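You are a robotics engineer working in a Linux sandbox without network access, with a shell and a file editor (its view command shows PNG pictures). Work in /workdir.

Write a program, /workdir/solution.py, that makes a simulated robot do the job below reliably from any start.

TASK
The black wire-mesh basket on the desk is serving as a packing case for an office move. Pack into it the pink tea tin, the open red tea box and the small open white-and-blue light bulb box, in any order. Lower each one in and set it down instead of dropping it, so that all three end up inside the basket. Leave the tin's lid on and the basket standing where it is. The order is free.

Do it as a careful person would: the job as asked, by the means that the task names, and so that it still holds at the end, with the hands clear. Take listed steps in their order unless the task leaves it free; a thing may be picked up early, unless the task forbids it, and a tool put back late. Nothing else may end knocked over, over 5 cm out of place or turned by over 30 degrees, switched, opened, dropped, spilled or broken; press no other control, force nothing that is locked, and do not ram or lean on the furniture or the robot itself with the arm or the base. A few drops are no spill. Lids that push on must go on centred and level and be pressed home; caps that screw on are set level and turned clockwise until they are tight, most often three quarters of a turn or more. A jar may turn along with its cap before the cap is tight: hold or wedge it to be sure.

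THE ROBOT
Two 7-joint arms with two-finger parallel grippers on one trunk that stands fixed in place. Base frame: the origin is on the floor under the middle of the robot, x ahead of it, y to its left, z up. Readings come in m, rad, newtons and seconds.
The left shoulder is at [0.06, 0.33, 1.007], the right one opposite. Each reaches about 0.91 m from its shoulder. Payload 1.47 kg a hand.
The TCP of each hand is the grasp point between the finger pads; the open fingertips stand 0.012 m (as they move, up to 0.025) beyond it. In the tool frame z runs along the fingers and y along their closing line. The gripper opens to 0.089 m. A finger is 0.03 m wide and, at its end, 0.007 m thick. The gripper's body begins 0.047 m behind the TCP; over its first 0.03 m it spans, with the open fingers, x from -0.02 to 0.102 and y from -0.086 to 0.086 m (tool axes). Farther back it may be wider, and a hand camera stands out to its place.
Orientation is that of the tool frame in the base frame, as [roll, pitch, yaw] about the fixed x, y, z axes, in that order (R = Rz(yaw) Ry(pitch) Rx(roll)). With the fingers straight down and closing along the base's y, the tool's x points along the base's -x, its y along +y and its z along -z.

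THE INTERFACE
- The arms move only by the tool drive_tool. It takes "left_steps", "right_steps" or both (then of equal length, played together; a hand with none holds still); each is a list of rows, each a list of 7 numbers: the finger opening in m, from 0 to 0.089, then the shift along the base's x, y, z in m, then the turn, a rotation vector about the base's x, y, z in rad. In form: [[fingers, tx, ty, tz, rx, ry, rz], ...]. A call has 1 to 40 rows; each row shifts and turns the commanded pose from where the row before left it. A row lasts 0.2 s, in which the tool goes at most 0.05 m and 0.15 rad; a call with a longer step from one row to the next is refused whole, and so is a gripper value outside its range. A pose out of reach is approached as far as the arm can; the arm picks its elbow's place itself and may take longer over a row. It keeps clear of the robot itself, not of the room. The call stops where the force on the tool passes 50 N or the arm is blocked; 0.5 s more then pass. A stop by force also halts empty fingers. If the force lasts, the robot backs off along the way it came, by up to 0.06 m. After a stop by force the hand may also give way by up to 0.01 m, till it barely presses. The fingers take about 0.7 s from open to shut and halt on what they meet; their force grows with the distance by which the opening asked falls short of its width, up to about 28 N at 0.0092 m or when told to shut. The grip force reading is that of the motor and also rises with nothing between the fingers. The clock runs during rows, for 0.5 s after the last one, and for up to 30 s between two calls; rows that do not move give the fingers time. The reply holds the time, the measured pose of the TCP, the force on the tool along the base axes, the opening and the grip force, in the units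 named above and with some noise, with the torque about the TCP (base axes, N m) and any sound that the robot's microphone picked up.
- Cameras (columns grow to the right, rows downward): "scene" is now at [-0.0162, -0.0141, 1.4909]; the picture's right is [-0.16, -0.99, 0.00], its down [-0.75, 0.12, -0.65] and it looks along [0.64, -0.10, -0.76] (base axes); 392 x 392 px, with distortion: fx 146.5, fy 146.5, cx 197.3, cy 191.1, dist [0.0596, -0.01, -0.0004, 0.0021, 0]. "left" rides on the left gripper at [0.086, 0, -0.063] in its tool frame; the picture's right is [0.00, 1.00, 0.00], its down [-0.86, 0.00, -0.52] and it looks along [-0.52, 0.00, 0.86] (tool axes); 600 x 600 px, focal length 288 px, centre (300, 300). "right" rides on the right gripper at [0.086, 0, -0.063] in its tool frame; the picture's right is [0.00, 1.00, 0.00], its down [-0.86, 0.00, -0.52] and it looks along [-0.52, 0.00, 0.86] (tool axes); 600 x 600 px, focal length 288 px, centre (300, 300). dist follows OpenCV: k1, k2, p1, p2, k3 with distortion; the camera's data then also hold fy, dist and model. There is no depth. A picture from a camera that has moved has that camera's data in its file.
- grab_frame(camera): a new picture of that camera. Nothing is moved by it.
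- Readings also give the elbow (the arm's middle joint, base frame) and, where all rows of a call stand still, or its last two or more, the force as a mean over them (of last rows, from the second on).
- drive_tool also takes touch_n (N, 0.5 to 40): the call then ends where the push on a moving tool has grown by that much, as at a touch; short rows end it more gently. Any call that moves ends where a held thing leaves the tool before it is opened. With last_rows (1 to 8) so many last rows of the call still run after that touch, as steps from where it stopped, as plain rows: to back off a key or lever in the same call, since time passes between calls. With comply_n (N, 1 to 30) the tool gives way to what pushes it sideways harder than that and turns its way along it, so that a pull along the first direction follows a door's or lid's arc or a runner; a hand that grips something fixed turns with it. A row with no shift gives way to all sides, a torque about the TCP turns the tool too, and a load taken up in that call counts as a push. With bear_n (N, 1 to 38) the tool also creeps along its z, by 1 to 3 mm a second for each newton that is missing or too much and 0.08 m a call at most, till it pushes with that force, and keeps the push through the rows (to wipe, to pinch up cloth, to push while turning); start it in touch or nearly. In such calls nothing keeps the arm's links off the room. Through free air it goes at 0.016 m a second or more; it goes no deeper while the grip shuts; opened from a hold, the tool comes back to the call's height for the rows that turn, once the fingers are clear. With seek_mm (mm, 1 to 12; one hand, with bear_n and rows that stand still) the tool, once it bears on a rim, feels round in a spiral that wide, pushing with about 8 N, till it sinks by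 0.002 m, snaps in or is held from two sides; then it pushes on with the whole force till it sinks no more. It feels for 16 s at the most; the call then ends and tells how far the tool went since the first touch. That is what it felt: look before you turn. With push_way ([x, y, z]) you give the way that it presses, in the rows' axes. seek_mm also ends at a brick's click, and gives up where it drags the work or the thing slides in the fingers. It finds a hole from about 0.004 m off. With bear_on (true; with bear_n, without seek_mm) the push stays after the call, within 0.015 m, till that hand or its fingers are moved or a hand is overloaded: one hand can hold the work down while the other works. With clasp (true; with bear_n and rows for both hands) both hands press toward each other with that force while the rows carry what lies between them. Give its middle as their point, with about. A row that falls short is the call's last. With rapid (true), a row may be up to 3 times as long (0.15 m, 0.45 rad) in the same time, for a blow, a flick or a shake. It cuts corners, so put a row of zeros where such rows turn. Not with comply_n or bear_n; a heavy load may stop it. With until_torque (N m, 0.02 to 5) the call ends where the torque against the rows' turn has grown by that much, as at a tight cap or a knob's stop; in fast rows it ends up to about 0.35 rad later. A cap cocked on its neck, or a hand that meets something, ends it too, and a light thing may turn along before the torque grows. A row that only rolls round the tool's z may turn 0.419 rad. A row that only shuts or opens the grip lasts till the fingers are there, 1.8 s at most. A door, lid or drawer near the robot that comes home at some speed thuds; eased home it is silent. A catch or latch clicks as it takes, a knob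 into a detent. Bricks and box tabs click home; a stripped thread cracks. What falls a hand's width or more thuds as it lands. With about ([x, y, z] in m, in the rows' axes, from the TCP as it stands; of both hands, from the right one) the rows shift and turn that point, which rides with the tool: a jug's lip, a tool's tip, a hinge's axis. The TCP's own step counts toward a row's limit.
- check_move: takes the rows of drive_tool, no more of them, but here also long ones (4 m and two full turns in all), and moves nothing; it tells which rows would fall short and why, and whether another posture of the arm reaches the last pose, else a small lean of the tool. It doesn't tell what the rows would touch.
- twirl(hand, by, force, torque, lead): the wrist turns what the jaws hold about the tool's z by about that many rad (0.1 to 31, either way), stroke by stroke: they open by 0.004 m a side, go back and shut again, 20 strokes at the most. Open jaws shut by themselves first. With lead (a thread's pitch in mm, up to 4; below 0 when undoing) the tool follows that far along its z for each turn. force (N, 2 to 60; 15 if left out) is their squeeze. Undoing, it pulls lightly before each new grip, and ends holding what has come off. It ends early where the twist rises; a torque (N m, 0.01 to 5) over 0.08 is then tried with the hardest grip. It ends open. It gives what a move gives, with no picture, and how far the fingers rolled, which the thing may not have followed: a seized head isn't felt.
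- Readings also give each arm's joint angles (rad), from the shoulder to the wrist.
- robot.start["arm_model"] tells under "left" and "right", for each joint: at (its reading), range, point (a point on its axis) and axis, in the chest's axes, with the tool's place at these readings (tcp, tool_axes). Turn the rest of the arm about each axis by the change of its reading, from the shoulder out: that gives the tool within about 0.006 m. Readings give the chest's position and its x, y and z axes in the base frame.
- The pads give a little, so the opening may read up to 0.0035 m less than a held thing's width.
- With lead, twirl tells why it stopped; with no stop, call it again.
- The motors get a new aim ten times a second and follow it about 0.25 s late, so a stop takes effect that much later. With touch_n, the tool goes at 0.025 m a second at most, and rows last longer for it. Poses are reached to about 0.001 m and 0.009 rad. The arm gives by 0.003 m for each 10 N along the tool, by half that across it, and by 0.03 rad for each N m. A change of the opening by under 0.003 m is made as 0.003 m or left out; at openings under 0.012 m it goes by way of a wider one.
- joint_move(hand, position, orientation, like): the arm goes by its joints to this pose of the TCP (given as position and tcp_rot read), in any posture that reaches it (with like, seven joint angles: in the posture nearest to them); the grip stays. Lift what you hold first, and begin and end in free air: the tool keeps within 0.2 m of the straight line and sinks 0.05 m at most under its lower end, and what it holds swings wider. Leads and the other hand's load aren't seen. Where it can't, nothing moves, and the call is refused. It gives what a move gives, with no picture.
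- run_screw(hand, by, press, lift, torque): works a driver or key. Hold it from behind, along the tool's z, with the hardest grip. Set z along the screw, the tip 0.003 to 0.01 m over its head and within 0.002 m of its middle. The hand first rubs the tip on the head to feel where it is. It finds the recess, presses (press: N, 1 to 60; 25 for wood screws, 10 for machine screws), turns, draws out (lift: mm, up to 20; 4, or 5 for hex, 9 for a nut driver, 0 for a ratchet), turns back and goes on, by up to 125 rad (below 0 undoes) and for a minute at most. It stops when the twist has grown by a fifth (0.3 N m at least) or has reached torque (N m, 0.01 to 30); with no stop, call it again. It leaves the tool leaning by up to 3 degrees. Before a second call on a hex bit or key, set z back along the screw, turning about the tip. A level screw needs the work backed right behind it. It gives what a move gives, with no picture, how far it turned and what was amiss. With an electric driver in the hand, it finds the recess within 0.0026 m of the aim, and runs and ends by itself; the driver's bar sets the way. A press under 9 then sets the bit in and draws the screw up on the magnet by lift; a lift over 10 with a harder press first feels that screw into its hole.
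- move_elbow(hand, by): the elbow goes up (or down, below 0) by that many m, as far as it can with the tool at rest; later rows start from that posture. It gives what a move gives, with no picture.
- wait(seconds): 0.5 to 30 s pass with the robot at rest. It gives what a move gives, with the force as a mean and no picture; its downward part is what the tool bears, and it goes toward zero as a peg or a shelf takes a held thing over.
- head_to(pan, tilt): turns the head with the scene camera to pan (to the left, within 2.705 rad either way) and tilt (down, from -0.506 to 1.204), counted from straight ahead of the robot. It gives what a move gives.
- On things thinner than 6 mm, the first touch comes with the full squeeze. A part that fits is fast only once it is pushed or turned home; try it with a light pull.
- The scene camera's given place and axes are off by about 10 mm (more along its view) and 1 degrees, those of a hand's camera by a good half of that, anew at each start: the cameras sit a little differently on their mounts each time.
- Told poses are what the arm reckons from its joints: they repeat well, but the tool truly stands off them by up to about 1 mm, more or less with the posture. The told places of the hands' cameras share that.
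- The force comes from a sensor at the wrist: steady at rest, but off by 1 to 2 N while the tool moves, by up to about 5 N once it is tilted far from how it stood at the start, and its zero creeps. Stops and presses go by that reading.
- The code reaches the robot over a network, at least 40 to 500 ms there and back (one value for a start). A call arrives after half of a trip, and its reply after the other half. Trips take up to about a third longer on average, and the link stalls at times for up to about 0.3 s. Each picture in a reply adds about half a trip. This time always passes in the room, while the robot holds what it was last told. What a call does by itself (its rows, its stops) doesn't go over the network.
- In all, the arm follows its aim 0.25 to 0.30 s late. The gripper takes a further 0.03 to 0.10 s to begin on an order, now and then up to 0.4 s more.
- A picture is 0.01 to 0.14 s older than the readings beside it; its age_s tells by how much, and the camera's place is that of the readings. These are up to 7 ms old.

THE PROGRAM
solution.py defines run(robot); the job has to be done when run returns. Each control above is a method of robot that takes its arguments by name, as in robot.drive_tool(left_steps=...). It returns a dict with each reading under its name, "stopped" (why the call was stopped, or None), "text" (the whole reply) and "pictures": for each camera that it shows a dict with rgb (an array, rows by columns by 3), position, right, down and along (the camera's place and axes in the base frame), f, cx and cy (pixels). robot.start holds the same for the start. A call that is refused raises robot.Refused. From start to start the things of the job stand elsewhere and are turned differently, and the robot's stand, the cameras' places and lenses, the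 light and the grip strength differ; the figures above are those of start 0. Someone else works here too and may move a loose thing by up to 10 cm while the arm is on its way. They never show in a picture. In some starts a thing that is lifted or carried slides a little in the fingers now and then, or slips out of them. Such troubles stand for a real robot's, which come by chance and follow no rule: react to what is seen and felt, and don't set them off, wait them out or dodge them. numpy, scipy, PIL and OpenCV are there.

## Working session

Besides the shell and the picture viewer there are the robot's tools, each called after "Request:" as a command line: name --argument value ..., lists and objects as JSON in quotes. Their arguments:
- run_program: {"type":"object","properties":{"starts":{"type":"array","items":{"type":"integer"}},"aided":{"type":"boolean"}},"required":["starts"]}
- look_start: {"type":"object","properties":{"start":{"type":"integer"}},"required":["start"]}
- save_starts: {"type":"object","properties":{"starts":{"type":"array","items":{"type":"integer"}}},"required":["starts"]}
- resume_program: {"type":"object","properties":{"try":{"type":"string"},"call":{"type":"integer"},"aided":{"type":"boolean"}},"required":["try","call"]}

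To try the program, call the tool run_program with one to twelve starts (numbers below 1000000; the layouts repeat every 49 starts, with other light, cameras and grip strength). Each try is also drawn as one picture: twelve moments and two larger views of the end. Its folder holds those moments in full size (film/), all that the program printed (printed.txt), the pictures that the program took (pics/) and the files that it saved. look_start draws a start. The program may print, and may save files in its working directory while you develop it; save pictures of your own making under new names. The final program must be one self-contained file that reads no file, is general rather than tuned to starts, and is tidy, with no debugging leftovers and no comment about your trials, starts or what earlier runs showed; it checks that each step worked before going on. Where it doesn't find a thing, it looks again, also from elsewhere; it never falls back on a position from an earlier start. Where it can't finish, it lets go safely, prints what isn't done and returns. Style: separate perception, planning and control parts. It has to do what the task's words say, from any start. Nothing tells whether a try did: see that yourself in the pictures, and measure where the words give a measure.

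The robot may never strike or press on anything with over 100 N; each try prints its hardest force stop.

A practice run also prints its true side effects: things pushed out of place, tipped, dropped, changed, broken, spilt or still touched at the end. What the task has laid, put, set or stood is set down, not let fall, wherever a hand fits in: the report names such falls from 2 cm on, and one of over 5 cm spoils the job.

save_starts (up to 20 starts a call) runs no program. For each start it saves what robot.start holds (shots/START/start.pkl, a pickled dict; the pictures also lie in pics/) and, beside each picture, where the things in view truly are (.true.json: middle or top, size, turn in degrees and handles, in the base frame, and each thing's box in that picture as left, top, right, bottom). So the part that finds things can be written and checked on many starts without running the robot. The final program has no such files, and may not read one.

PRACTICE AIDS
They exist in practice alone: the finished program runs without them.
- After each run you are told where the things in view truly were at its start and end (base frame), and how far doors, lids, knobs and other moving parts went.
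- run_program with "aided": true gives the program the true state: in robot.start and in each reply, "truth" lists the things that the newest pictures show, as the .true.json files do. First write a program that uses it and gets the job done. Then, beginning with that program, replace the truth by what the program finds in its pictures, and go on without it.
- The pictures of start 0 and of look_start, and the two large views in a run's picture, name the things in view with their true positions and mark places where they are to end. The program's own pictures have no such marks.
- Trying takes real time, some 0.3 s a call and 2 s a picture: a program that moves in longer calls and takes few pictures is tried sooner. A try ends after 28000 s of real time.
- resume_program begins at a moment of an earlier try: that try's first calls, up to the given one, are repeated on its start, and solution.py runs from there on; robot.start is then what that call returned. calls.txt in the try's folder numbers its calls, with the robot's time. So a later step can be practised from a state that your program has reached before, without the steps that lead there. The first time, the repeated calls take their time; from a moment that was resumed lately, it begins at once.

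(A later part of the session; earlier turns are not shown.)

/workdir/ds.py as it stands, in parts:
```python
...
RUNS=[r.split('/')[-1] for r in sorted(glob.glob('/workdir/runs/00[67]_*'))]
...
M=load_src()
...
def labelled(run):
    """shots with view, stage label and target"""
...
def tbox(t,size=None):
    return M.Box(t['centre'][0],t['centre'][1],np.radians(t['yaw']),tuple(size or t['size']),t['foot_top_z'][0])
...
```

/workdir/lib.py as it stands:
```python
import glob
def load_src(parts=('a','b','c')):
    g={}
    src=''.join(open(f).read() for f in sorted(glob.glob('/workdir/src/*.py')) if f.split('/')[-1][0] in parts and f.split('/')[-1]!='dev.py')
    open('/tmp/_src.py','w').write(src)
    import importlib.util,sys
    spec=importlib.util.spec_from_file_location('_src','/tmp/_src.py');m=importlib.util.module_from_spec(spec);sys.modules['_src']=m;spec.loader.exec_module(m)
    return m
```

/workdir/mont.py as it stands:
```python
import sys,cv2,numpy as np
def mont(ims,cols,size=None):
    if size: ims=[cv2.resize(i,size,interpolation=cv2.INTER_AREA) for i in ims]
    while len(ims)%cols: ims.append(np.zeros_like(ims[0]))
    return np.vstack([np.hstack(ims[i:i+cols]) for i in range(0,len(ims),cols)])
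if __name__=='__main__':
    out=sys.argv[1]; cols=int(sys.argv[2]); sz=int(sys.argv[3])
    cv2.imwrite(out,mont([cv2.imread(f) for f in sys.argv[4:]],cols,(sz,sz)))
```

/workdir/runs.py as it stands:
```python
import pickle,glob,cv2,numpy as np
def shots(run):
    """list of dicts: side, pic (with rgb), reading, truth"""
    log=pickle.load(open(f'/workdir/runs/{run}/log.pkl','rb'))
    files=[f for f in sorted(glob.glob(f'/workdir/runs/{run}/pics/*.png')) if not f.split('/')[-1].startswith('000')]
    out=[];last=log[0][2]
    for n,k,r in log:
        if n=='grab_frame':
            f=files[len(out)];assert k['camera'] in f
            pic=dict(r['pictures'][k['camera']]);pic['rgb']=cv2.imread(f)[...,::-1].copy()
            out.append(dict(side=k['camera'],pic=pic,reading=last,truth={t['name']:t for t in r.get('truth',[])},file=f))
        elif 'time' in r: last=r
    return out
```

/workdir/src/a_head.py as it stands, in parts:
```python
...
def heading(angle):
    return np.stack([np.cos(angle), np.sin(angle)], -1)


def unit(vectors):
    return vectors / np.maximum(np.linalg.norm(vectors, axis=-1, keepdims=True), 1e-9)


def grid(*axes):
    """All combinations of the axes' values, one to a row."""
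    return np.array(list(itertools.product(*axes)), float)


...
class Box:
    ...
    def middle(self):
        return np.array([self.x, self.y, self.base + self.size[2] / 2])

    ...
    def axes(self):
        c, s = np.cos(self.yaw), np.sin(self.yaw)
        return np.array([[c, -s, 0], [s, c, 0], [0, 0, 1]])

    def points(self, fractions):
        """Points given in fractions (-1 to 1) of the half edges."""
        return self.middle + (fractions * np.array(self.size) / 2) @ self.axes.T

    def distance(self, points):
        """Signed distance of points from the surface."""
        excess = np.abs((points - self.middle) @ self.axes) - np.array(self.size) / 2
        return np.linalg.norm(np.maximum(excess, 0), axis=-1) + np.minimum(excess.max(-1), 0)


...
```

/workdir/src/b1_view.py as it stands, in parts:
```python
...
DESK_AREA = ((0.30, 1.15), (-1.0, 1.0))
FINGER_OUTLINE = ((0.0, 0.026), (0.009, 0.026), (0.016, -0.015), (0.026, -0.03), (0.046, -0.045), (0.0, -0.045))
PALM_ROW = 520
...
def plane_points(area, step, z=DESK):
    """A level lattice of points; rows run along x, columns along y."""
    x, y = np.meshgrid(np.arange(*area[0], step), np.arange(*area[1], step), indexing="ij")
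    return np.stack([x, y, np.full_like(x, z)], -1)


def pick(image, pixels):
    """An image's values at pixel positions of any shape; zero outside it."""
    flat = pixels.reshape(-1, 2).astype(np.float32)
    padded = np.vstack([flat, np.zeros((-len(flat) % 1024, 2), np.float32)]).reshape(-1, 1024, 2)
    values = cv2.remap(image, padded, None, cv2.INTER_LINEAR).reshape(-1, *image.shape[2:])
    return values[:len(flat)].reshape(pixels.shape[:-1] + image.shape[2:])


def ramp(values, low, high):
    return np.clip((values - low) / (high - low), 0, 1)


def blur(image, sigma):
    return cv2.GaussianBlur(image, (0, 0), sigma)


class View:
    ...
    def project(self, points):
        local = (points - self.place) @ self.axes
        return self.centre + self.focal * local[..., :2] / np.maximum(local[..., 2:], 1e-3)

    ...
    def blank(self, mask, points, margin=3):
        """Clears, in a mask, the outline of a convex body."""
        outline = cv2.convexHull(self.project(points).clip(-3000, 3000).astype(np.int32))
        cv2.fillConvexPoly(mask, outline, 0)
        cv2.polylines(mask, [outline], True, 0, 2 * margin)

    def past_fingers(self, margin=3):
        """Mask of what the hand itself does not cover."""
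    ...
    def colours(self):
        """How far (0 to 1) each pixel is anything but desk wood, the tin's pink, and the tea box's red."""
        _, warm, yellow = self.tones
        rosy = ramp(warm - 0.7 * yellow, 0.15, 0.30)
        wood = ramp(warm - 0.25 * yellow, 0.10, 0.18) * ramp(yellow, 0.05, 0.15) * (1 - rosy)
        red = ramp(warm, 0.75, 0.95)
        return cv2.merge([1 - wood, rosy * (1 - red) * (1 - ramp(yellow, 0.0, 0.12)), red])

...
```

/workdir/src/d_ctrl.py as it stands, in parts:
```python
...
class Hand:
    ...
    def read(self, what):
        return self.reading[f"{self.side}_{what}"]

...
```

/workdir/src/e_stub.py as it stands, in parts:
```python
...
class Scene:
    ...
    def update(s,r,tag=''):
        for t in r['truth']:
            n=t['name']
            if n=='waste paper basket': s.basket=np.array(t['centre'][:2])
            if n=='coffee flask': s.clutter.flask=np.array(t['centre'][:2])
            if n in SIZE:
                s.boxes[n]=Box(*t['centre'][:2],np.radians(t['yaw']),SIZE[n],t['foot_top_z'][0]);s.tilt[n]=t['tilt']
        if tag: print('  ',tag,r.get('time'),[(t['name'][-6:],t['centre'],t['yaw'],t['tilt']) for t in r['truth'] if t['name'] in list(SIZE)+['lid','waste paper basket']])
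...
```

View /workdir/viz/a.png

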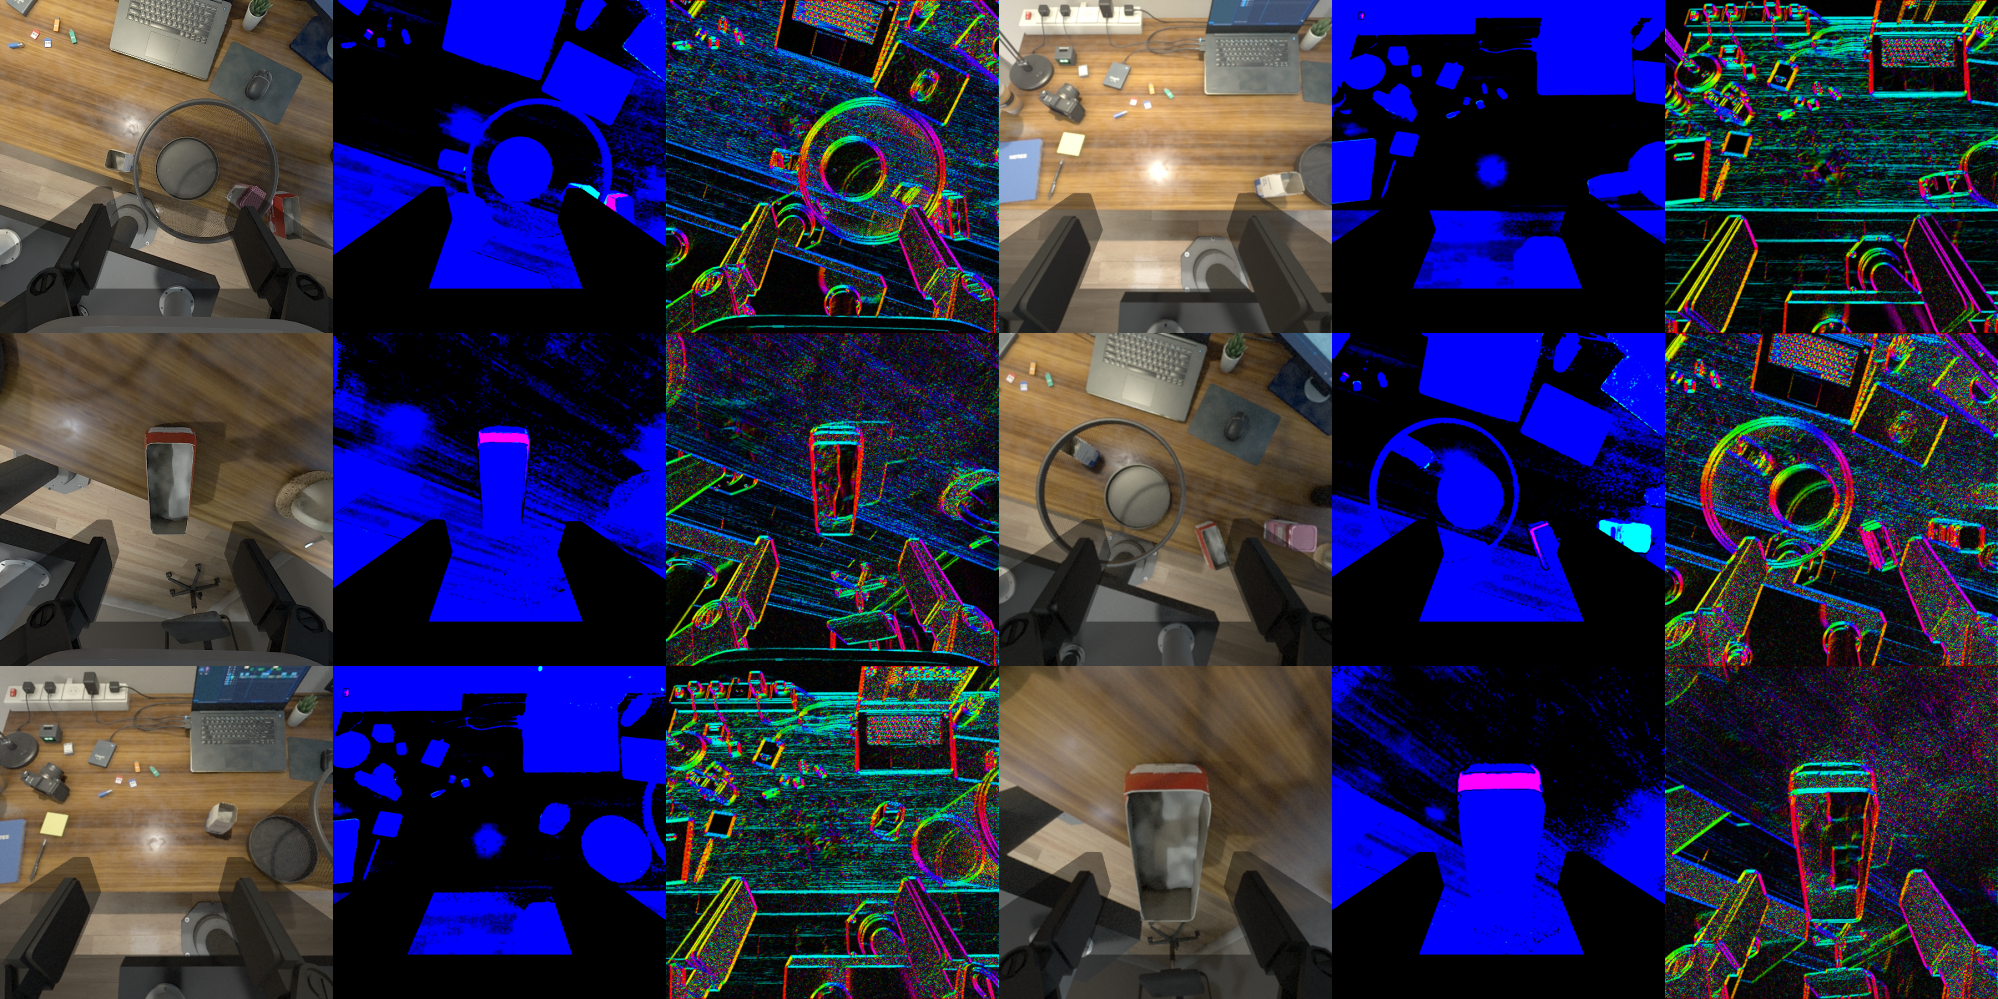

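```bash
cd /workdir; python3 - <<'E'
s=open('src/b1_view.py').read()
s=s.replace("ramp(warm - 0.25 * yellow, 0.10, 0.18)","ramp(warm - 0.25 * yellow, 0.07, 0.16)")
s=s.replace("FINGER_OUTLINE = ((0.0, 0.026), (0.009, 0.026), (0.016, -0.015), (0.026, -0.03), (0.046, -0.045), (0.0, -0.045))","FINGER_OUTLINE = ((0.0, 0.018), (0.008, 0.018), (0.015, -0.015), (0.038, -0.045), (0.0, -0.045))")
open('src/b1_view.py','w').write(s)
E
cat > src/b2_fit.py <<'E'


class Evidence:
    """What one view says about outlines near a point, leaving out what is known to stand in front."""

    def __init__(self, view, near, screens=(), basket=None):
        self.view = view
        self.scale = view.focal / np.linalg.norm(near - view.place)
        self.mask = view.past_fingers()
        for box in screens:
            if np.linalg.norm(box.middle - view.place) < np.linalg.norm(near - view.place):
                view.blank(self.mask, box.points(CORNERS), 1)
        if basket is not None:
            rim = ring(basket, RIM_RADIUS, BASKET_RIM - 0.004, 48)
            for piece in np.stack([rim, np.roll(rim, 1, 0)], 1):
                depth = ((piece - view.place) @ view.axes[:, 2]).min()
                if depth > 0.03:
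                    view.blank(self.mask, piece, int(0.007 * view.focal / depth))
        self.fields = {}

    def field(self, slack):
        """Edges, the slope of 'not wood' and the mask, smeared over so many metres."""
        if slack not in self.fields:
            sigma = max(slack * self.scale, 0.7)
            solid = self.view.colours[..., 0]
            slope = [cv2.Sobel(solid, -1, *way, scale=2.5 * np.hypot(sigma, 1) / 8) for way in ((1, 0), (0, 1))]
            layers = np.dstack([self.view.edges * np.hypot(sigma / 1.5, 1), *slope])
            self.fields[slack] = blur(layers * self.mask[..., None], sigma)
        return self.fields[slack]

    def along(self, pixels, normals, slack):
        """At points of a supposed outline: the edge along it, the step from thing to wood outward, the mask."""
        values = pick(self.field(slack), pixels)
        x, y = normals[..., 0], normals[..., 1]
        return (values[..., 0] * (x * x - y * y) + values[..., 1] * 2 * x * y,
                -values[..., 2] * x - values[..., 3] * y, pick(self.mask, pixels))

    def colours_at(self, points):
        """Sums, over the last axis but one of the points, of the three colours and of what is visible."""
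        pixels = self.view.project(points)
        visible = pick(self.mask, pixels)[..., None].astype(np.float32)
        return np.concatenate([pick(self.view.colours, pixels) * visible, visible], -1).sum(-2)


def ring(centre, radius, z, count):
    around = radius * heading(np.arange(count) * 2 * np.pi / count)
    xy = np.asarray(centre)[..., None, :] + around
    return np.concatenate([xy, np.full(xy.shape[:-1] + (1,), z)], -1)


def placed(points, places):
    """Points of a thing's own frame for each of its places (x, y, yaw)."""
    cos, sin = np.cos(places[:, 2:]), np.sin(places[:, 2:])
    x, y, z = points.T
    return np.stack([places[:, :1] + cos * x - sin * y, places[:, 1:2] + sin * x + cos * y, z + 0 * cos], -1)


EDGE_MIDDLES = np.array([f for f in grid(*[(-1, 0, 1)] * 3) if np.abs(f).sum() == 2])
EDGE_WAYS = 1 - np.abs(EDGE_MIDDLES)
CORE = grid((-0.7, 0, 0.7), (-0.7, 0, 0.7), (-0.6, 0.1, 0.8))
INSET = {TIN: (0.008, 0.004), BULB: (0.005, 0.0), TEA: (0.006, 0.0)}


class Outline:
    """The look of a thing that rests on one of its faces: a cuboid, a little slimmer than its hull."""

    def __init__(self, name, size, base):
        self.name, self.size, self.base = name, tuple(size), base
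        across, up = INSET[name]
        self.half = (np.array(size) - [across, across, up]) / 2
        self.middle = np.array([0, 0, base + self.half[2]])

    def match(self, evidence, places, slack, count=6):
        """For each place: how well the picture shows this outline, and the share of it that is in sight."""
        view = evidence.view
        ends = [view.project(placed(self.middle + (EDGE_MIDDLES + way * EDGE_WAYS) * self.half, places))
                for way in (-0.8, 0.8)]
        offset = view.place[:2] - places[:, :2]
        eye = np.c_[(offset * heading(places[:, 2])).sum(1), (offset * heading(places[:, 2] + np.pi / 2)).sum(1),
                    np.full(len(places), view.place[2] - self.middle[2])]
        faces = (eye[:, None] * EDGE_MIDDLES > self.half).sum(-1)
        run = ends[1] - ends[0]
        normals = unit(run[..., ::-1] * [1, -1])
        inside = view.project(placed(self.middle[None], places))
        normals *= np.sign(((ends[0] - inside) * normals).sum(-1, keepdims=True))
        pixels = ends[0][:, :, None] + run[:, :, None] * ((np.arange(count) + 0.5) / count)[:, None]
        edge, step, visible = (v.mean(2) for v in evidence.along(pixels, normals[:, :, None], slack))
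        weights = np.linalg.norm(run, axis=-1) * (faces > 0)
        weights /= weights.sum(1, keepdims=True) + 1e-9
        return (weights * (edge + 0.7 * step * (faces == 1))).sum(1), (weights * visible).sum(1)

    def support(self, evidences, places, slack, count=6):
        return sum(self.match(evidence, places, slack, count)[0] for evidence in evidences)

    def settle(self, evidences, place, slacks=(0.004, 0.002, 0.001, 0.0005)):
        """The nearby place that the pictures support best."""
        steps = grid(*[np.arange(-2, 3)] * 3) * [1, 1, 1 / self.half[:2].max()]
        for slack in slacks:
            trials = place + slack * steps
            place = trials[np.argmax(self.support(evidences, trials, slack, 10))]
        return place

    def colours(self, evidences, places):
        """Shares of the silhouette that are not wood, pink and red, and the number of views of it."""
        core = placed(self.middle + CORE * self.half, places)
        sums = sum(evidence.colours_at(core) for evidence in evidences)
        return np.c_[sums[:, :3] / (sums[:, 3:] + 1), sums[:, 3] / len(CORE)]

    def quality(self, evidences, place):
        """Mean match over what is in sight, and how many whole views that amounts to."""
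        match, sight = np.sum([self.match(evidence, place[None], 0.001, 16) for evidence in evidences], 0)[:, 0]
        return match / (sight + 0.1), sight

    def box(self, place):
        return Box(*place, self.size, self.base)
E
cat > tfit.py <<'E'
from ds import *
import time,sys
rng=np.random.default_rng(0)
R={}
for r in RUNS:
    S=labelled(r);bk=np.array([s for s in S if 'waste paper basket' in s['truth']][0]['truth']['waste paper basket']['centre'][:2])
    def test(group,n,stage):
        t=[s['truth'][n] for s in group if n in s['truth']][0]
        if t['tilt']>5: return
        b=tbox(t);o=M.Outline(n,M.SIZE[n],b.base)
        oth={k:tbox(tt) for s in group for k,tt in s['truth'].items() if k in M.SIZE and k!=n}
        ev=[M.Evidence(s['view'],b.middle,list(oth.values()),bk) for s in group]
        p0=np.array([b.x,b.y,b.yaw]);p=o.settle(ev,p0+rng.normal(size=3)*[.003,.003,.06])
        ax=group[0]['view'].told_axes[:2,0];d=p-p0
        q,si=o.quality(ev,p);c=o.colours(ev,p[None])[0]
        R.setdefault((n,stage),[]).append([d[:2]@ax*1000,(d[0]*ax[1]-d[1]*ax[0])*1000,np.degrees(d[2]),q,si,*c])
    for n in M.SIZE: test(S[:8],n,'survey')
    for s in S[8:]:
        if s['stage'] in('hover','pre','grasp','high','packed'): test([s],s['target'],s['stage'])
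np.set_printoptions(precision=2,suppress=True,linewidth=200)
for k in sorted(R):
    a=np.array(R[k]);print(k,len(a),'mean',a[:,:3].mean(0),'sd',a[:,:3].std(0),'max',np.abs(a[:,:3]).max(0),'q',np.percentile(a[:,3],[0,20,50]),'sight',a[:,4].min().round(2),'col min',a[:,5:8].min(0),'max',a[:,5:8].max(0))
E
time python3 tfit.py
```

```text
('light bulb box', 'grasp') 19 mean [-0.79  2.04  0.2 ] sd [1.58 3.31 1.1 ] max [3.63 7.07 2.62] q [0.48 0.51 0.58] sight 0.68 col min [0.5 0.  0. ] max [0.96 0.03 0.  ]
('light bulb box', 'high') 3 mean [-1.13  2.17  0.01] sd [0.84 1.16 1.5 ] max [2.32 3.59 2.1 ] q [0.79 0.8  0.81] sight 1.0 col min [0.81 0.   0.  ] max [0.96 0.   0.  ]
('light bulb box', 'hover') 25 mean [-0.6  -0.5  -0.15] sd [1.18 1.21 2.17] max [2.97 3.01 5.74] q [0.59 0.72 0.82] sight 1.0 col min [0.66 0.   0.  ] max [0.96 0.01 0.  ]
('light bulb box', 'packed') 18 mean [ 0.15  0.46 -0.73] sd [1.3  2.65 2.07] max [2.37 7.24 5.04] q [0.5  0.65 0.71] sight 0.33 col min [0.7 0.  0. ] max [0.96 0.   0.  ]
('light bulb box', 'pre') 24 mean [-0.58  1.18 -0.12] sd [1.61 2.   2.63] max [4.18 5.62 8.25] q [0.59 0.67 0.72] sight 0.9 col min [0.75 0.   0.  ] max [0.96 0.   0.  ]
('light bulb box', 'survey') 18 mean [-0.07  0.4   0.34] sd [1.03 0.77 1.11] max [2.74 2.29 3.15] q [0.92 0.95 0.98] sight 3.26 col min [0.87 0.   0.  ] max [0.99 0.01 0.  ]
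('tea box', 'grasp') 22 mean [-0.77  3.06  0.12] sd [3.49 2.44 0.73] max [6.76 6.16 1.66] q [0.63 0.66 0.69] sight 0.48 col min [0.94 0.   0.  ] max [0.96 0.03 0.52]
('tea box', 'high') 8 mean [-0.09 -1.48  0.12] sd [2.33 2.14 0.75] max [4.32 4.59 1.39] q [0.77 0.92 1.11] sight 1.0 col min [0.84 0.   0.  ] max [0.96 0.02 0.22]
('tea box', 'hover') 24 mean [0.97 1.37 0.09] sd [2.6  2.58 1.31] max [6.36 4.59 2.52] q [0.64 0.69 0.84] sight 1.0 col min [0.79 0.   0.  ] max [0.96 0.   0.  ]
('tea box', 'packed') 31 mean [0.27 0.62 0.19] sd [2.27 2.32 1.28] max [5.82 6.04 3.63] q [0.81 0.87 0.94] sight 1.0 col min [0.88 0.   0.  ] max [0.96 0.   0.  ]
('tea box', 'pre') 24 mean [-0.06  2.24  0.21] sd [3.1  1.89 0.48] max [5.25 5.05 1.06] q [0.59 0.67 0.74] sight 0.85 col min [0.9 0.  0. ] max [0.96 0.02 0.48]
('tea box', 'survey') 18 mean [ 0.15 -0.28 -0.05] sd [1.41 1.58 0.78] max [2.48 3.49 2.18] q [0.88 1.04 1.12] sight 3.24 col min [0.88 0.   0.08] max [0.99 0.03 0.28]
('tea tin', 'grasp') 21 mean [ 0.53  1.7  -0.59] sd [3.54 1.46 2.73] max [5.78 7.   5.88] q [0.72 0.84 0.89] sight 0.58 col min [0.89 0.4  0.  ] max [0.96 0.91 0.12]
('tea tin', 'high') 3 mean [-0.76  1.41  0.46] sd [1.61 1.19 1.07] max [2.05 2.37 1.88] q [0.89 0.92 0.96] sight 1.0 col min [0.9  0.83 0.  ] max [0.96 0.86 0.  ]
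('tea tin', 'hover') 21 mean [-0.3   1.3  -0.06] sd [2.76 1.73 1.02] max [4.4  4.09 2.04] q [0.8  0.87 0.91] sight 1.0 col min [0.95 0.43 0.  ] max [0.96 0.89 0.03]
('tea tin', 'packed') 18 mean [0.67 2.39 0.05] sd [3.07 2.24 1.16] max [9.6  5.07 2.34] q [0.46 0.82 0.87] sight 0.25 col min [0. 0. 0.] max [0.96 0.96 0.  ]
('tea tin', 'pre') 21 mean [-0.19  2.38 -0.44] sd [2.67 2.01 1.09] max [3.99 6.51 3.53] q [0.79 0.81 0.89] sight 1.0 col min [0.95 0.38 0.  ] max [0.96 0.86 0.05]
('tea tin', 'survey') 18 mean [ 1.14 -0.57 -0.57] sd [1.45 1.78 1.32] max [3.04 4.29 4.  ] q [0.92 0.94 1.  ] sight 3.79 col min [0.95 0.65 0.  ] max [0.99 0.94 0.01]
real	1m34.569s
user	1m29.100s
sys	0m4.709s
```

```bash
cd /workdir; cat > tshape.py <<'E'
from ds import *
offs=np.arange(-0.010,0.0061,0.001)
acc={}
for r in RUNS:
    S=labelled(r)
    for s in S[8:]:
        if s['stage'] not in('hover','pre'):continue
        n=s['target'];t=s['truth'][n];b=tbox(t);v=s['view'];ev=M.Evidence(v,b.middle)
        eye=(v.place-b.middle)@b.axes;half=np.array(b.size)/2
        near=np.argmax(np.abs(eye[:2])/half[:2]);sg=np.sign(eye[near])
        for mid,way in zip(M.EDGE_MIDDLES,M.EDGE_WAYS):
            faces=(eye*mid>half).sum()
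            if faces==0: continue
            kind=('vert' if way[2] else 'top' if mid[2]>0 else 'bot')+('-near' if mid[near]==sg else '-far' if mid[near]==-sg else '-side')
            pr=[]
            for o in offs:
                P=b.middle+((mid+np.linspace(-.6,.6,20)[:,None]*way)*half+mid*[o,o,0])@b.axes.T
                uv=v.project(P);run=uv[-1]-uv[0];nn=M.unit(run[::-1]*[1,-1]);nn*=np.sign((uv[0]-v.project(b.middle))@nn)
                e,st,m=ev.along(uv,nn,0.0003);pr.append([e.mean(),st.mean()])
            acc.setdefault((n,kind),[]).append(pr)
np.set_printoptions(linewidth=200)
print(' '*32,(offs*1000).round().astype(int))
for k in sorted(acc):
    a=np.mean(acc[k],0)
    print(f'{k[0][-6:]:7}{k[1]:10}{len(acc[k]):3} edge',' '.join(f'{x*100:3.0f}' for x in a[:,0]),' step',' '.join(f'{x*100:3.0f}' for x in a[:,1]))
E
python3 tshape.py
```

```text
                                 [-10  -9  -8  -7  -6  -5  -4  -3  -2  -1   0   1   2   3   4   5   6]
lb box bot-near   49 edge  23  28  30  28  25  22  26  42  69  87  82  56  30  17  11   8   6  step   4   4   5   8  11  10  10  17  36  45  31  14   5   1   0   1   1
lb box bot-side    3 edge  14  18  18  26  29  21  22  37  63  70  70  59  47  39  18   6   7  step   0   2  -1  -1   3  12  16  15  18  13  32  38  18   2  -7  -2   5
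lb box top-far    49 edge   8   8  10  14  23  35  50  65  73  69  55  36  21  13   9   8   8  step  -2  -2  -1   0   3   8  16  28  36  33  23   9   3   1   1  -0  -1
lb box top-near   49 edge  10  15  23  28  30  34  35  28  15   4  -0  -1  -1  -1  -0  -0   1  step   0  -1  -1  -1  -1   0   1  -0   1   1   0   0   1   1   1   1  -1
lb box top-side   98 edge  25  36  44  53  59  61  57  51  39  24   8  -0  -3  -3  -2  -3  -3  step   7   5  -0  -0   6  15  22  26  23  13   5   1  -0  -0   0  -0  -0
lb box vert-far    3 edge  11  15  25  27  20  18  22  33  39  60  34  14  21  16   8   1   3  step  -1   8   9   8  12   3   7  15  21  33   6   1   1   0  -0  -0   0
lb box vert-near  98 edge  -7  -5  -1  -1   1   5  13  34  67  70  37  13   7   4   4   3   3  step  -0  -1  -1  -1  -0   1   7  23  46  39   9   1   1   1   0  -0  -0
ea box bot-near   46 edge  59  66  66  61  57  50  45  52  66  74  70  55  36  22  11   6   4  step  -0   2   1   1   2   1   2   7  25  35  35  22  17  11   4   2   1
ea box bot-side    1 edge   4   3   6  18  23  41  69  81  66  31  52  99  39  11  10   4   3  step   0   0   0   0   2  14  23  44  18  -8  27  31   1   0   0  -0   0
ea box top-far    48 edge   7   7  11  20  35  52  65  71  68  58  49  39  28  18   9   3   1  step  -1  -0   1   2   5   8  15  22  24  23  23  22  17  10   4   1   0
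ea box top-near   48 edge   4  12  30  51  64  61  49  34  19  11  14  23  36  39  41  44  48  step  -1  -0   3   4   2  -1  -2  -1   2   3   1   2   4   4   6   3   9
ea box top-side   96 edge  37  60  71  75  74  65  45  19   6   2   1   1  -0   0   0  -0  -1  step   6   9  12  14  26  36  21   7   3   1   1   0  -0  -0   0   0  -0
ea box vert-far    1 edge  27  27  27  26   6   2   2  14  34  69  52  41  -4 -19 -11  -6 -18  step  -9  -2 -10  -6  -7  -0   0   2   6  21  19 -17   1   9   6 -14  -1
ea box vert-near  92 edge  -6   1   4   4  11  15  18  27  33  28  12   2  -1  -1  -2  -3  -3  step  -1  -1   0   1   2   7  16  21  29  23   7   1   0  -0   1   0  -0
ea tin bot-near   42 edge   9  10  10  10  14  25  46  69  81  86  89  92  82  62  38  23  16  step   1   1   2   2   1   1   2   5   9  18  31  38  43  35  15   6   5
ea tin top-far    42 edge   0   3  10  23  40  52  55  57  60  65  72  82  91  90  78  58  36  step   0   0   0   0   0   0   0   0   0   0   4  14  28  35  33  23  10
ea tin top-near   42 edge   4  14  30  52  55  54  47  50  65  81  87  84  67  42  36  42  54  step   0   0   0   0   0   0   0   0   0   0   0   0   0   0   0   0   1
ea tin top-side   84 edge   2   5  15  39  58  56  61  62  58  61  74  88  86  58  23   4  -1  step   0   0   0   0   0   0   0   0   0   0   3  26  49  37  15   3   0
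ea tin vert-near  84 edge -10  -9 -11  -9   1  27  68  76  41  12   2  -1  -0  -1  -2  -2  -4  step  -0  -0  -0   0   1   7  30  54  34  11   3   1   1   0  -0   0  -0
```

```bash
cd /workdir; python3 - <<'E'
s=open('src/b2_fit.py').read()
a=s.index("INSET = {");b=s.index("    def match(")
s=s[:a]+'''INSETS = {TIN: (0.0023, 0.0070, 0.0028), BULB: (0.0035, 0.0013, 0.0012), TEA: (0.0045, 0.0020, 0.0010)}
SEEN_HEIGHT = {TIN: 0.1135, BULB: 0.120, TEA: 0.080}


class Outline:
    """The edges of a thing that rests on one of its faces; by INSETS its top edges, its
    long corners and its bottom edges lie within its hull."""

    def __init__(self, name, size, base):
        self.name, self.size, self.base = name, tuple(size), base
        own_up = np.array(size) == SIZE[name][2]
        self.half = np.where(own_up, SEEN_HEIGHT[name], size) / 2
        self.middle = np.array([0, 0, base + self.half[2]])
        top, corner, bottom = INSETS[name]
        end = EDGE_MIDDLES @ own_up
        insets = np.where(end == 0, corner, np.where(end > 0, top, bottom) if own_up[2] else (top + bottom) / 2)
        middles = self.middle + EDGE_MIDDLES * (self.half - insets[:, None] * ~own_up)
        self.ends = [middles + way * EDGE_WAYS * self.half for way in (-0.72, 0.72)]

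'''+s[b:]
s=s.replace('''        ends = [view.project(placed(self.middle + (EDGE_MIDDLES + way * EDGE_WAYS) * self.half, places))
                for way in (-0.8, 0.8)]
''','''        ends = [view.project(placed(end, places)) for end in self.ends]
''')
s=s.replace('''slacks=(0.004, 0.002, 0.001, 0.0005)):''','''strides=(0.004, 0.002, 0.001, 0.0004)):''')
s=s.replace('''        for slack in slacks:
            trials = place + slack * steps
            place = trials[np.argmax(self.support(evidences, trials, slack, 10))]''','''        for stride in strides:
            trials = place + stride * steps
            place = trials[np.argmax(self.support(evidences, trials, max(stride, 0.001), 10))]''')
open('src/b2_fit.py','w').write(s)
E
time python3 tfit.py
```

```text
('light bulb box', 'grasp') 19 mean [-0.61  0.37 -0.02] sd [0.78 1.65 2.03] max [2.02 4.19 3.88] q [0.57 0.78 0.86] sight 0.67 col min [0.45 0.   0.  ] max [0.96 0.   0.  ]
('light bulb box', 'high') 3 mean [-0.68  1.18  0.36] sd [0.97 0.68 1.13] max [1.99 2.12 1.56] q [0.93 0.94 0.97] sight 1.0 col min [0.87 0.   0.  ] max [0.96 0.   0.  ]
('light bulb box', 'hover') 25 mean [-0.61  0.09 -0.44] sd [0.97 1.27 1.39] max [1.95 4.51 2.83] q [0.81 0.91 1.01] sight 1.0 col min [0.59 0.   0.  ] max [0.96 0.   0.  ]
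('light bulb box', 'packed') 18 mean [ 0.49  0.69 -0.26] sd [1.42 2.48 1.99] max [3.3  6.48 4.82] q [0.54 0.68 0.73] sight 0.33 col min [0.67 0.   0.  ] max [0.96 0.   0.  ]
('light bulb box', 'pre') 24 mean [-0.86  0.54 -0.09] sd [1.23 1.43 1.49] max [3.78 4.49 3.67] q [0.77 0.87 0.93] sight 0.89 col min [0.66 0.   0.  ] max [0.96 0.02 0.  ]
('light bulb box', 'survey') 18 mean [-0.08  0.46  0.22] sd [0.99 0.93 0.86] max [2.29 2.37 2.23] q [0.97 1.   1.03] sight 3.25 col min [0.86 0.   0.  ] max [0.99 0.01 0.  ]
('tea box', 'grasp') 22 mean [-0.57  0.54 -0.04] sd [3.16 1.28 0.99] max [6.31 3.22 3.72] q [0.75 0.77 0.85] sight 0.51 col min [0.93 0.   0.  ] max [0.96 0.03 0.55]
('tea box', 'high') 8 mean [-1.63 -1.55  0.57] sd [2.38 1.65 0.8 ] max [5.61 3.68 1.73] q [0.99 1.11 1.23] sight 1.0 col min [0.89 0.   0.  ] max [0.96 0.02 0.21]
('tea box', 'hover') 24 mean [ 0.07 -0.5   0.36] sd [0.97 1.71 0.8 ] max [2.3  4.87 2.87] q [0.84 0.96 1.09] sight 1.0 col min [0.86 0.   0.  ] max [0.96 0.   0.11]
('tea box', 'packed') 31 mean [0.36 1.25 0.07] sd [2.03 2.59 1.  ] max [4.81 5.7  3.65] q [0.89 0.97 1.07] sight 1.0 col min [0.74 0.   0.  ] max [0.96 0.   0.01]
('tea box', 'pre') 24 mean [-0.21 -0.1   0.17] sd [2.39 1.91 0.64] max [3.98 6.56 1.72] q [0.72 0.81 0.86] sight 0.84 col min [0.85 0.   0.  ] max [0.96 0.03 0.44]
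('tea box', 'survey') 18 mean [ 0.74 -0.32  0.12] sd [1.39 1.06 0.44] max [2.88 2.44 0.78] q [1.03 1.13 1.18] sight 3.25 col min [0.89 0.   0.1 ] max [0.98 0.03 0.28]
('tea tin', 'grasp') 21 mean [-0.21  1.3  -0.35] sd [0.64 0.88 1.13] max [1.36 3.43 3.54] q [0.87 1.04 1.16] sight 0.59 col min [0.93 0.43 0.  ] max [0.96 0.77 0.16]
('tea tin', 'high') 3 mean [-0.29  0.45  0.07] sd [0.46 0.27 0.49] max [0.91 0.83 0.74] q [1.29 1.3  1.32] sight 1.0 col min [0.96 0.76 0.  ] max [0.96 0.88 0.  ]
('tea tin', 'hover') 21 mean [-0.11  0.3  -0.17] sd [0.7  0.89 0.42] max [1.47 2.08 0.96] q [1.05 1.15 1.23] sight 1.0 col min [0.96 0.5  0.  ] max [0.96 0.89 0.  ]
('tea tin', 'packed') 18 mean [ 0.94  1.53 -0.04] sd [2.39 1.4  1.3 ] max [7.82 3.86 3.14] q [0.48 0.92 0.98] sight 0.25 col min [0. 0. 0.] max [0.96 0.91 0.  ]
('tea tin', 'pre') 21 mean [-0.3   0.81 -0.12] sd [0.59 0.91 0.79] max [1.45 2.55 2.2 ] q [0.99 1.12 1.27] sight 1.0 col min [0.96 0.51 0.  ] max [0.96 0.82 0.05]
('tea tin', 'survey') 18 mean [ 1.02 -0.61 -0.36] sd [0.99 0.96 0.77] max [3.52 2.51 2.09] q [1.04 1.11 1.14] sight 3.78 col min [0.95 0.67 0.  ] max [0.99 0.93 0.01]
real	1m19.991s
user	1m17.230s
sys	0m2.791s
```

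```bash
cd /workdir; cat > src/b3_find.py <<'E'


WORK_AREA = ((0.34, 0.86), (-0.85, 0.85))
SURE_MATCH = 0.62


def area_round(xy, radius):
    return tuple((max(middle - radius, low), min(middle + radius, high))
                 for middle, (low, high) in zip(xy, WORK_AREA))


def best_apart(places, scores, count, spacing=0.03):
    """The best-scoring places that are not next to a better one."""
    chosen = []
    while len(chosen) < count and len(places):
        chosen.append(places[np.argmax(scores)])
        far = np.linalg.norm(places[:, :2] - chosen[-1][:2], axis=1) > spacing
        places, scores = places[far], scores[far]
    return chosen


def resting_sizes(name):
    """A thing's edges for each face that it can rest on, its own foot first."""
    long, short, high = SIZE[name]
    return list(dict.fromkeys([(long, short, high), (max(long, high), min(long, high), short), (high, short, long)]))


def looks_like(name, colours):
    solid, pink, red, views = colours.T
    own = {TIN: pink > 0.15, TEA: (red > 0.025) & (pink < 0.15), BULB: (pink < 0.12) & (red < 0.04)}[name]
    return own & (solid > 0.72) & (views > 0.9)


def candidates(name, views, area, base, known, basket):
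    """Fits (quality, box) of a thing on a level within an area, over all its resting faces."""
    cells = plane_points(area, 0.01, 0.0).reshape(-1, 3)
    inside = np.linalg.norm(cells[:, :2] - basket, axis=1) - FOOT_RADIUS
    cells = cells[inside > 0.025 if base == DESK else inside < -0.02]
    for box in known:
        cells = cells[box.distance(cells + [0, 0, base + 0.03]) > 0.02]
    overview = [Evidence(view, np.r_[view.place[:2] + 0.15, base], basket=basket) for view in views]
    found = []
    for size in resting_sizes(name):
        outline = Outline(name, size, base)
        slim = Outline(name, (min(size[:2]) * 0.8,) * 2 + size[2:], base)
        spots = cells[slim.colours(overview, cells)[:, 0] > 0.6]
        period = np.pi / 2 if size[0] == size[1] else np.pi
        yaws = np.arange(0, period, 0.018 / size[0])
        places = (spots[:, None] + yaws[:, None] * [0, 0, 1]).reshape(-1, 3)
        places = places[looks_like(name, outline.colours(overview, places))]
        if not len(places):
            continue
        match, sight = np.sum([outline.match(evidence, places, 0.004, 3) for evidence in overview], 0)
        for place in best_apart(places, match / (sight + 1), 3):
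            close = [Evidence(view, outline.box(place).middle, known, basket) for view in views]
            close = [evidence for evidence in close if outline.match(evidence, place[None], 0.004)[1] > 0.2]
            if close:
                place = outline.settle(close, place)
                quality, sight = outline.quality(close, place)
                if sight > 1.2 and looks_like(name, outline.colours(close, place[None])):
                    found.append((quality, outline.box(place)))
    return sorted(found, key=lambda fit: -fit[0])


def basket_match(evidence, centres, slack, count=48):
    """For each centre: how well the picture shows the basket's rim and foot, and the share in sight."""
    match, sight = 0.0, 0.0
    for radius, z, weight in BASKET_RINGS:
        points = ring(centres, radius, z, count)
        pixels = evidence.view.project(points)
        normals = unit((np.roll(pixels, 1, -2) - np.roll(pixels, -1, -2))[..., ::-1] * [1, -1])
        edge, _, visible = evidence.along(pixels, normals, slack)
        match, sight = match + weight * edge.mean(-1), sight + weight * visible.mean(-1)
    return match, sight


BASKET_RINGS = ((0.131, BASKET_RIM - 0.004, 0.3), (0.123, BASKET_RIM - 0.004, 0.3), (0.107, DESK + 0.018, 0.4))


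def find_basket(views, area, held=()):
    """(quality, centre) of the best fit of the basket within an area."""
    evidences = [Evidence(view, np.r_[view.place[:2] + 0.1, BASKET_RIM - 0.1]) for view in views]
    centres = plane_points(area, 0.008).reshape(-1, 3)[:, :2]
    for stride in (0.004, 0.002, 0.001, 0.0005):
        match, sight = np.sum([basket_match(e, centres, max(stride, 0.001), 24 if stride > 0.002 else 96)
                               for e in evidences], 0)
        best = np.argmax(match)
        centre, quality = centres[best], match[best] / (sight[best] + 0.2)
        centres = centre + stride / 2 * grid(*[np.arange(-3, 4)] * 2)
    return quality, centre


def find_desk_edge(views):
    """(x at y = 0, slope) of the desk's near edge."""
    evidences = [Evidence(view, np.r_[view.place[:2], DESK]) for view in views]
    lines = grid(np.arange(0.28, 0.52, 0.003), np.arange(-0.15, 0.151, 0.006))
    y = np.linspace(-0.7, 0.7, 36)
    points = np.stack(np.broadcast_arrays(lines[:, :1] + lines[:, 1:] * y, y, DESK), -1)
    score = 0.0
    for evidence in evidences:
        pixels = evidence.view.project(points)
        normals = unit(np.gradient(pixels, axis=1)[..., ::-1] * [1, -1])
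        normals *= np.sign(((evidence.view.project(points + [0.01, 0, 0]) - pixels) * normals).sum(-1, keepdims=True))
        edge, step, _ = evidence.along(pixels, normals, 0.003)
        score = score + (edge + step).sum(1)
    return lines[np.argmax(score)]
E
cat > tfind.py <<'E'
from ds import *
import time,sys
np.set_printoptions(precision=3,suppress=True,linewidth=200)
for r in RUNS[int(sys.argv[1])::2]:
    S=labelled(r);T={}
    for s in S[:8]:T.update(s['truth'])
    V=[s['view'] for s in S[:8]]
    t=time.time();q,bk=M.find_basket(V,M.WORK_AREA);t1=time.time()-t
    e=M.find_desk_edge(V)
    out=f"{r} basket {q:.2f} {(bk-T['waste paper basket']['centre'][:2])*1000} edge {e} t {t1:.1f} {time.time()-t-t1:.1f}\n"
    known=[]
    for n in (M.TIN,M.TEA,M.BULB):
        t=time.time();c=M.candidates(n,V,M.WORK_AREA,M.DESK,known,bk);known.append(c[0][1])
        out+=f"    {n[-6:]} {time.time()-t:.1f}s "+' | '.join(f"{q:.2f} {np.linalg.norm(b.xy-T[n]['centre'][:2])*1000:.0f}mm h{b.size[2]}" for q,b in c[:4])+'\n'
    print(out,end='',flush=True)
E
(OMP_NUM_THREADS=1 python3 tfind.py 0 > /tmp/f0 2>&1 & OMP_NUM_THREADS=1 python3 tfind.py 1 > /tmp/f1 2>&1; wait); cat /tmp/f0 /tmp/f1
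```

```text
006_start1 basket 0.71 [ 0.5 -0.5] edge [0.421 0.   ] t 2.1 0.3
    ea tin 3.1s 1.12 2mm h0.116 | 0.40 18mm h0.082 | 0.39 17mm h0.116 | 0.38 20mm h0.116
    ea box 5.4s 1.13 1mm h0.078 | 0.83 17mm h0.078 | 0.72 15mm h0.078 | 0.69 11mm h0.066
    lb box 3.3s 1.03 3mm h0.118 | 0.65 306mm h0.062 | 0.61 1281mm h0.118 | 0.61 1345mm h0.118
006_start2 basket 0.67 [1.5 2. ] edge [0.469 0.   ] t 2.3 0.4
    ea tin 3.3s 1.14 1mm h0.116 | 0.55 12mm h0.116 | 0.43 19mm h0.082 | 0.39 21mm h0.116
    ea box 5.0s 1.29 2mm h0.078 | 0.86 10mm h0.078 | 0.85 9mm h0.066 | 0.84 7mm h0.066
    lb box 3.0s 1.05 1mm h0.118 | 0.83 721mm h0.062 | 0.74 688mm h0.062 | 0.59 817mm h0.118
006_start3 basket 0.70 [ 2.5 -0.5] edge [0.37 0.  ] t 2.1 0.4
    ea tin 3.6s 1.10 1mm h0.116 | 0.47 21mm h0.082 | 0.39 25mm h0.116 | 0.38 19mm h0.082
    ea box 5.8s 1.15 2mm h0.078 | 0.80 7mm h0.066 | 0.78 7mm h0.066 | 0.72 11mm h0.078
    lb box 4.0s 1.04 1mm h0.118 | 0.69 459mm h0.062 | 0.67 481mm h0.062 | 0.56 425mm h0.118
007_start11 basket 0.65 [ 2.5 -1.5] edge [0.421 0.   ] t 2.0 0.3
    ea tin 3.5s 1.11 2mm h0.116 | 0.55 19mm h0.082 | 0.53 11mm h0.116 | 0.41 28mm h0.116
    ea box 4.8s 1.30 2mm h0.078 | 0.85 9mm h0.078 | 0.79 8mm h0.066 | 0.62 25mm h0.066
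    lb box 3.1s 1.03 0mm h0.118 | 0.73 552mm h0.062 | 0.72 569mm h0.062 | 0.62 596mm h0.062
007_start13 basket 0.66 [ 2. -1.] edge [0.421 0.   ] t 1.9 0.4
    ea tin 3.1s 1.20 1mm h0.116 | 0.46 17mm h0.116 | 0.45 14mm h0.082 | 0.45 16mm h0.082
    ea box 4.6s 1.29 3mm h0.078 | 0.82 5mm h0.066 | 0.80 19mm h0.078 | 0.57 28mm h0.066
    lb box 3.3s 1.01 1mm h0.118 | 0.73 558mm h0.062 | 0.72 528mm h0.062 | 0.67 586mm h0.062
007_start15 basket 0.68 [ 1. -1.] edge [0.469 0.   ] t 1.8 0.3
    ea tin 3.0s 1.14 1mm h0.116 | 0.53 14mm h0.116 | 0.52 17mm h0.082 | 0.51 20mm h0.082
    ea box 4.4s 1.16 0mm h0.078 | 0.81 11mm h0.078 | 0.73 8mm h0.066 | 0.59 7mm h0.066
    lb box 2.6s 1.03 1mm h0.118 | 0.81 631mm h0.062 | 0.75 635mm h0.118 | 0.66 554mm h0.062
007_start39 basket 0.71 [1.5 1.5] edge [0.469 0.   ] t 2.0 0.3
    ea tin 3.0s 1.11 2mm h0.116 | 0.55 12mm h0.116 | 0.48 16mm h0.082 | 0.47 21mm h0.082
    ea box 4.8s 1.18 3mm h0.078 | 0.82 10mm h0.078 | 0.80 10mm h0.066 | 0.77 21mm h0.078
    lb box 2.8s 1.05 1mm h0.118 | 0.77 630mm h0.062 | 0.67 613mm h0.062 | 0.59 906mm h0.118
007_start6 basket 0.70 [4.5 1. ] edge [0.421 0.   ] t 2.0 0.3
    ea tin 2.8s 1.16 1mm h0.116 | 0.48 19mm h0.116 | 0.42 20mm h0.116 | 0.41 21mm h0.082
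    ea box 4.4s 1.03 1mm h0.078 | 0.67 6mm h0.066 | 0.39 34mm h0.14 | 0.32 30mm h0.078
    lb box 2.9s 1.13 1mm h0.118 | 0.68 432mm h0.062 | 0.64 1174mm h0.118 | 0.53 1110mm h0.118
007_start8 basket 0.64 [ 3.5 -1. ] edge [ 0.421 -0.006] t 1.8 0.3
    ea tin 3.3s 1.04 2mm h0.116 | 0.43 20mm h0.116 | 0.37 21mm h0.082 | 0.37 17mm h0.116
    ea box 4.5s 1.24 3mm h0.078 | 0.87 16mm h0.078 | 0.77 22mm h0.078 | 0.71 8mm h0.066
    lb box 3.0s 0.96 1mm h0.118 | 0.71 533mm h0.062 | 0.68 590mm h0.062 | 0.63 505mm h0.118
006_start10 basket 0.66 [ 3.5 -0.5] edge [0.418 0.   ] t 2.1 0.3
    ea tin 3.3s 1.11 3mm h0.116 | 0.48 18mm h0.082 | 0.43 23mm h0.082 | 0.41 21mm h0.116
    ea box 6.1s 1.12 1mm h0.078 | 0.75 13mm h0.078 | 0.72 10mm h0.066 | 0.68 18mm h0.078
    lb box 3.1s 1.03 1mm h0.118 | 0.70 606mm h0.062 | 0.69 595mm h0.062 | 0.57 564mm h0.118
006_start26 basket 0.67 [ 2.  -1.5] edge [0.421 0.   ] t 2.2 0.4
    ea tin 3.6s 1.14 1mm h0.116 | 0.58 13mm h0.116 | 0.57 17mm h0.082 | 0.40 38mm h0.082
    ea box 5.6s 1.18 1mm h0.078 | 0.83 8mm h0.066 | 0.68 21mm h0.078 | 0.65 9mm h0.066
    lb box 4.0s 1.11 1mm h0.118 | 0.71 812mm h0.062 | 0.69 766mm h0.062 | 0.57 737mm h0.118
006_start4 basket 0.69 [2. 0.] edge [0.37 0.  ] t 2.1 0.3
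    ea tin 3.6s 1.14 2mm h0.116 | 0.52 16mm h0.116 | 0.50 22mm h0.082 | 0.47 18mm h0.082
    ea box 5.3s 1.24 2mm h0.078 | 0.87 14mm h0.078 | 0.82 6mm h0.066 | 0.63 10mm h0.066
    lb box 4.0s 1.01 1mm h0.118 | 0.70 513mm h0.062 | 0.69 586mm h0.062 | 0.64 618mm h0.062
007_start12 basket 0.64 [2. 1.] edge [0.421 0.   ] t 2.2 0.4
    ea tin 3.6s 1.15 2mm h0.116 | 0.56 13mm h0.116 | 0.55 12mm h0.116 | 0.52 19mm h0.082
    ea box 5.3s 1.31 1mm h0.078 | 0.91 15mm h0.078 | 0.81 9mm h0.066 | 0.69 10mm h0.066
    lb box 3.4s 1.05 1mm h0.118 | 0.73 458mm h0.062 | 0.72 385mm h0.062 | 0.65 492mm h0.062
007_start14 basket 0.72 [1. 0.] edge [0.418 0.   ] t 1.9 0.3
    ea tin 3.2s 1.23 1mm h0.116 | 0.53 19mm h0.082 | 0.52 16mm h0.116 | 0.49 19mm h0.082
    ea box 5.4s 1.10 2mm h0.078 | 0.65 7mm h0.066 | 0.65 8mm h0.066 | 0.65 18mm h0.078
    lb box 3.9s 1.06 2mm h0.118 | 0.73 747mm h0.062 | 0.59 783mm h0.062 | 0.57 766mm h0.118
007_start35 basket 0.65 [0.  0.5] edge [0.37 0.  ] t 1.9 0.3
    ea tin 3.4s 1.11 0mm h0.116 | 0.62 13mm h0.116 | 0.60 18mm h0.082 | 0.52 19mm h0.116
    ea box 6.1s 1.14 2mm h0.078 | 0.71 10mm h0.066 | 0.68 16mm h0.078 | 0.55 11mm h0.066
    lb box 4.0s 1.03 2mm h0.118 | 0.69 606mm h0.062 | 0.61 694mm h0.062 | 0.59 923mm h0.118
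007_start5 basket 0.68 [ 1.5 -1.5] edge [0.421 0.   ] t 2.0 0.4
    ea tin 3.2s 1.18 4mm h0.116 | 0.58 11mm h0.116 | 0.55 22mm h0.082 | 0.54 18mm h0.082
    ea box 4.9s 1.18 3mm h0.078 | 0.86 13mm h0.078 | 0.73 9mm h0.066 | 0.69 13mm h0.066
    lb box 2.7s 0.97 2mm h0.118 | 0.67 476mm h0.062 | 0.60 445mm h0.118 | 0.53 1031mm h0.118
007_start7 basket 0.67 [3.5 2. ] edge [0.421 0.   ] t 1.9 0.4
    ea tin 3.2s 1.20 2mm h0.116 | 0.48 20mm h0.082 | 0.47 14mm h0.116 | 0.47 12mm h0.116
    ea box 4.7s 1.10 1mm h0.078 | 0.74 7mm h0.066 | 0.68 9mm h0.078 | 0.52 11mm h0.066
    lb box 2.9s 1.14 1mm h0.118 | 0.71 297mm h0.062 | 0.70 352mm h0.062 | 0.61 320mm h0.118
007_start9 basket 0.65 [ 1.  -0.5] edge [0.418 0.   ] t 2.0 0.4
    ea tin 3.3s 1.14 1mm h0.116 | 0.54 13mm h0.116 | 0.43 23mm h0.082 | 0.39 18mm h0.116
    ea box 4.9s 1.25 1mm h0.078 | 0.77 6mm h0.066 | 0.75 21mm h0.078 | 0.68 23mm h0.078
    lb box 2.9s 0.98 2mm h0.118 | 0.69 445mm h0.062 | 0.61 413mm h0.118 | 0.49 1049mm h0.118
```

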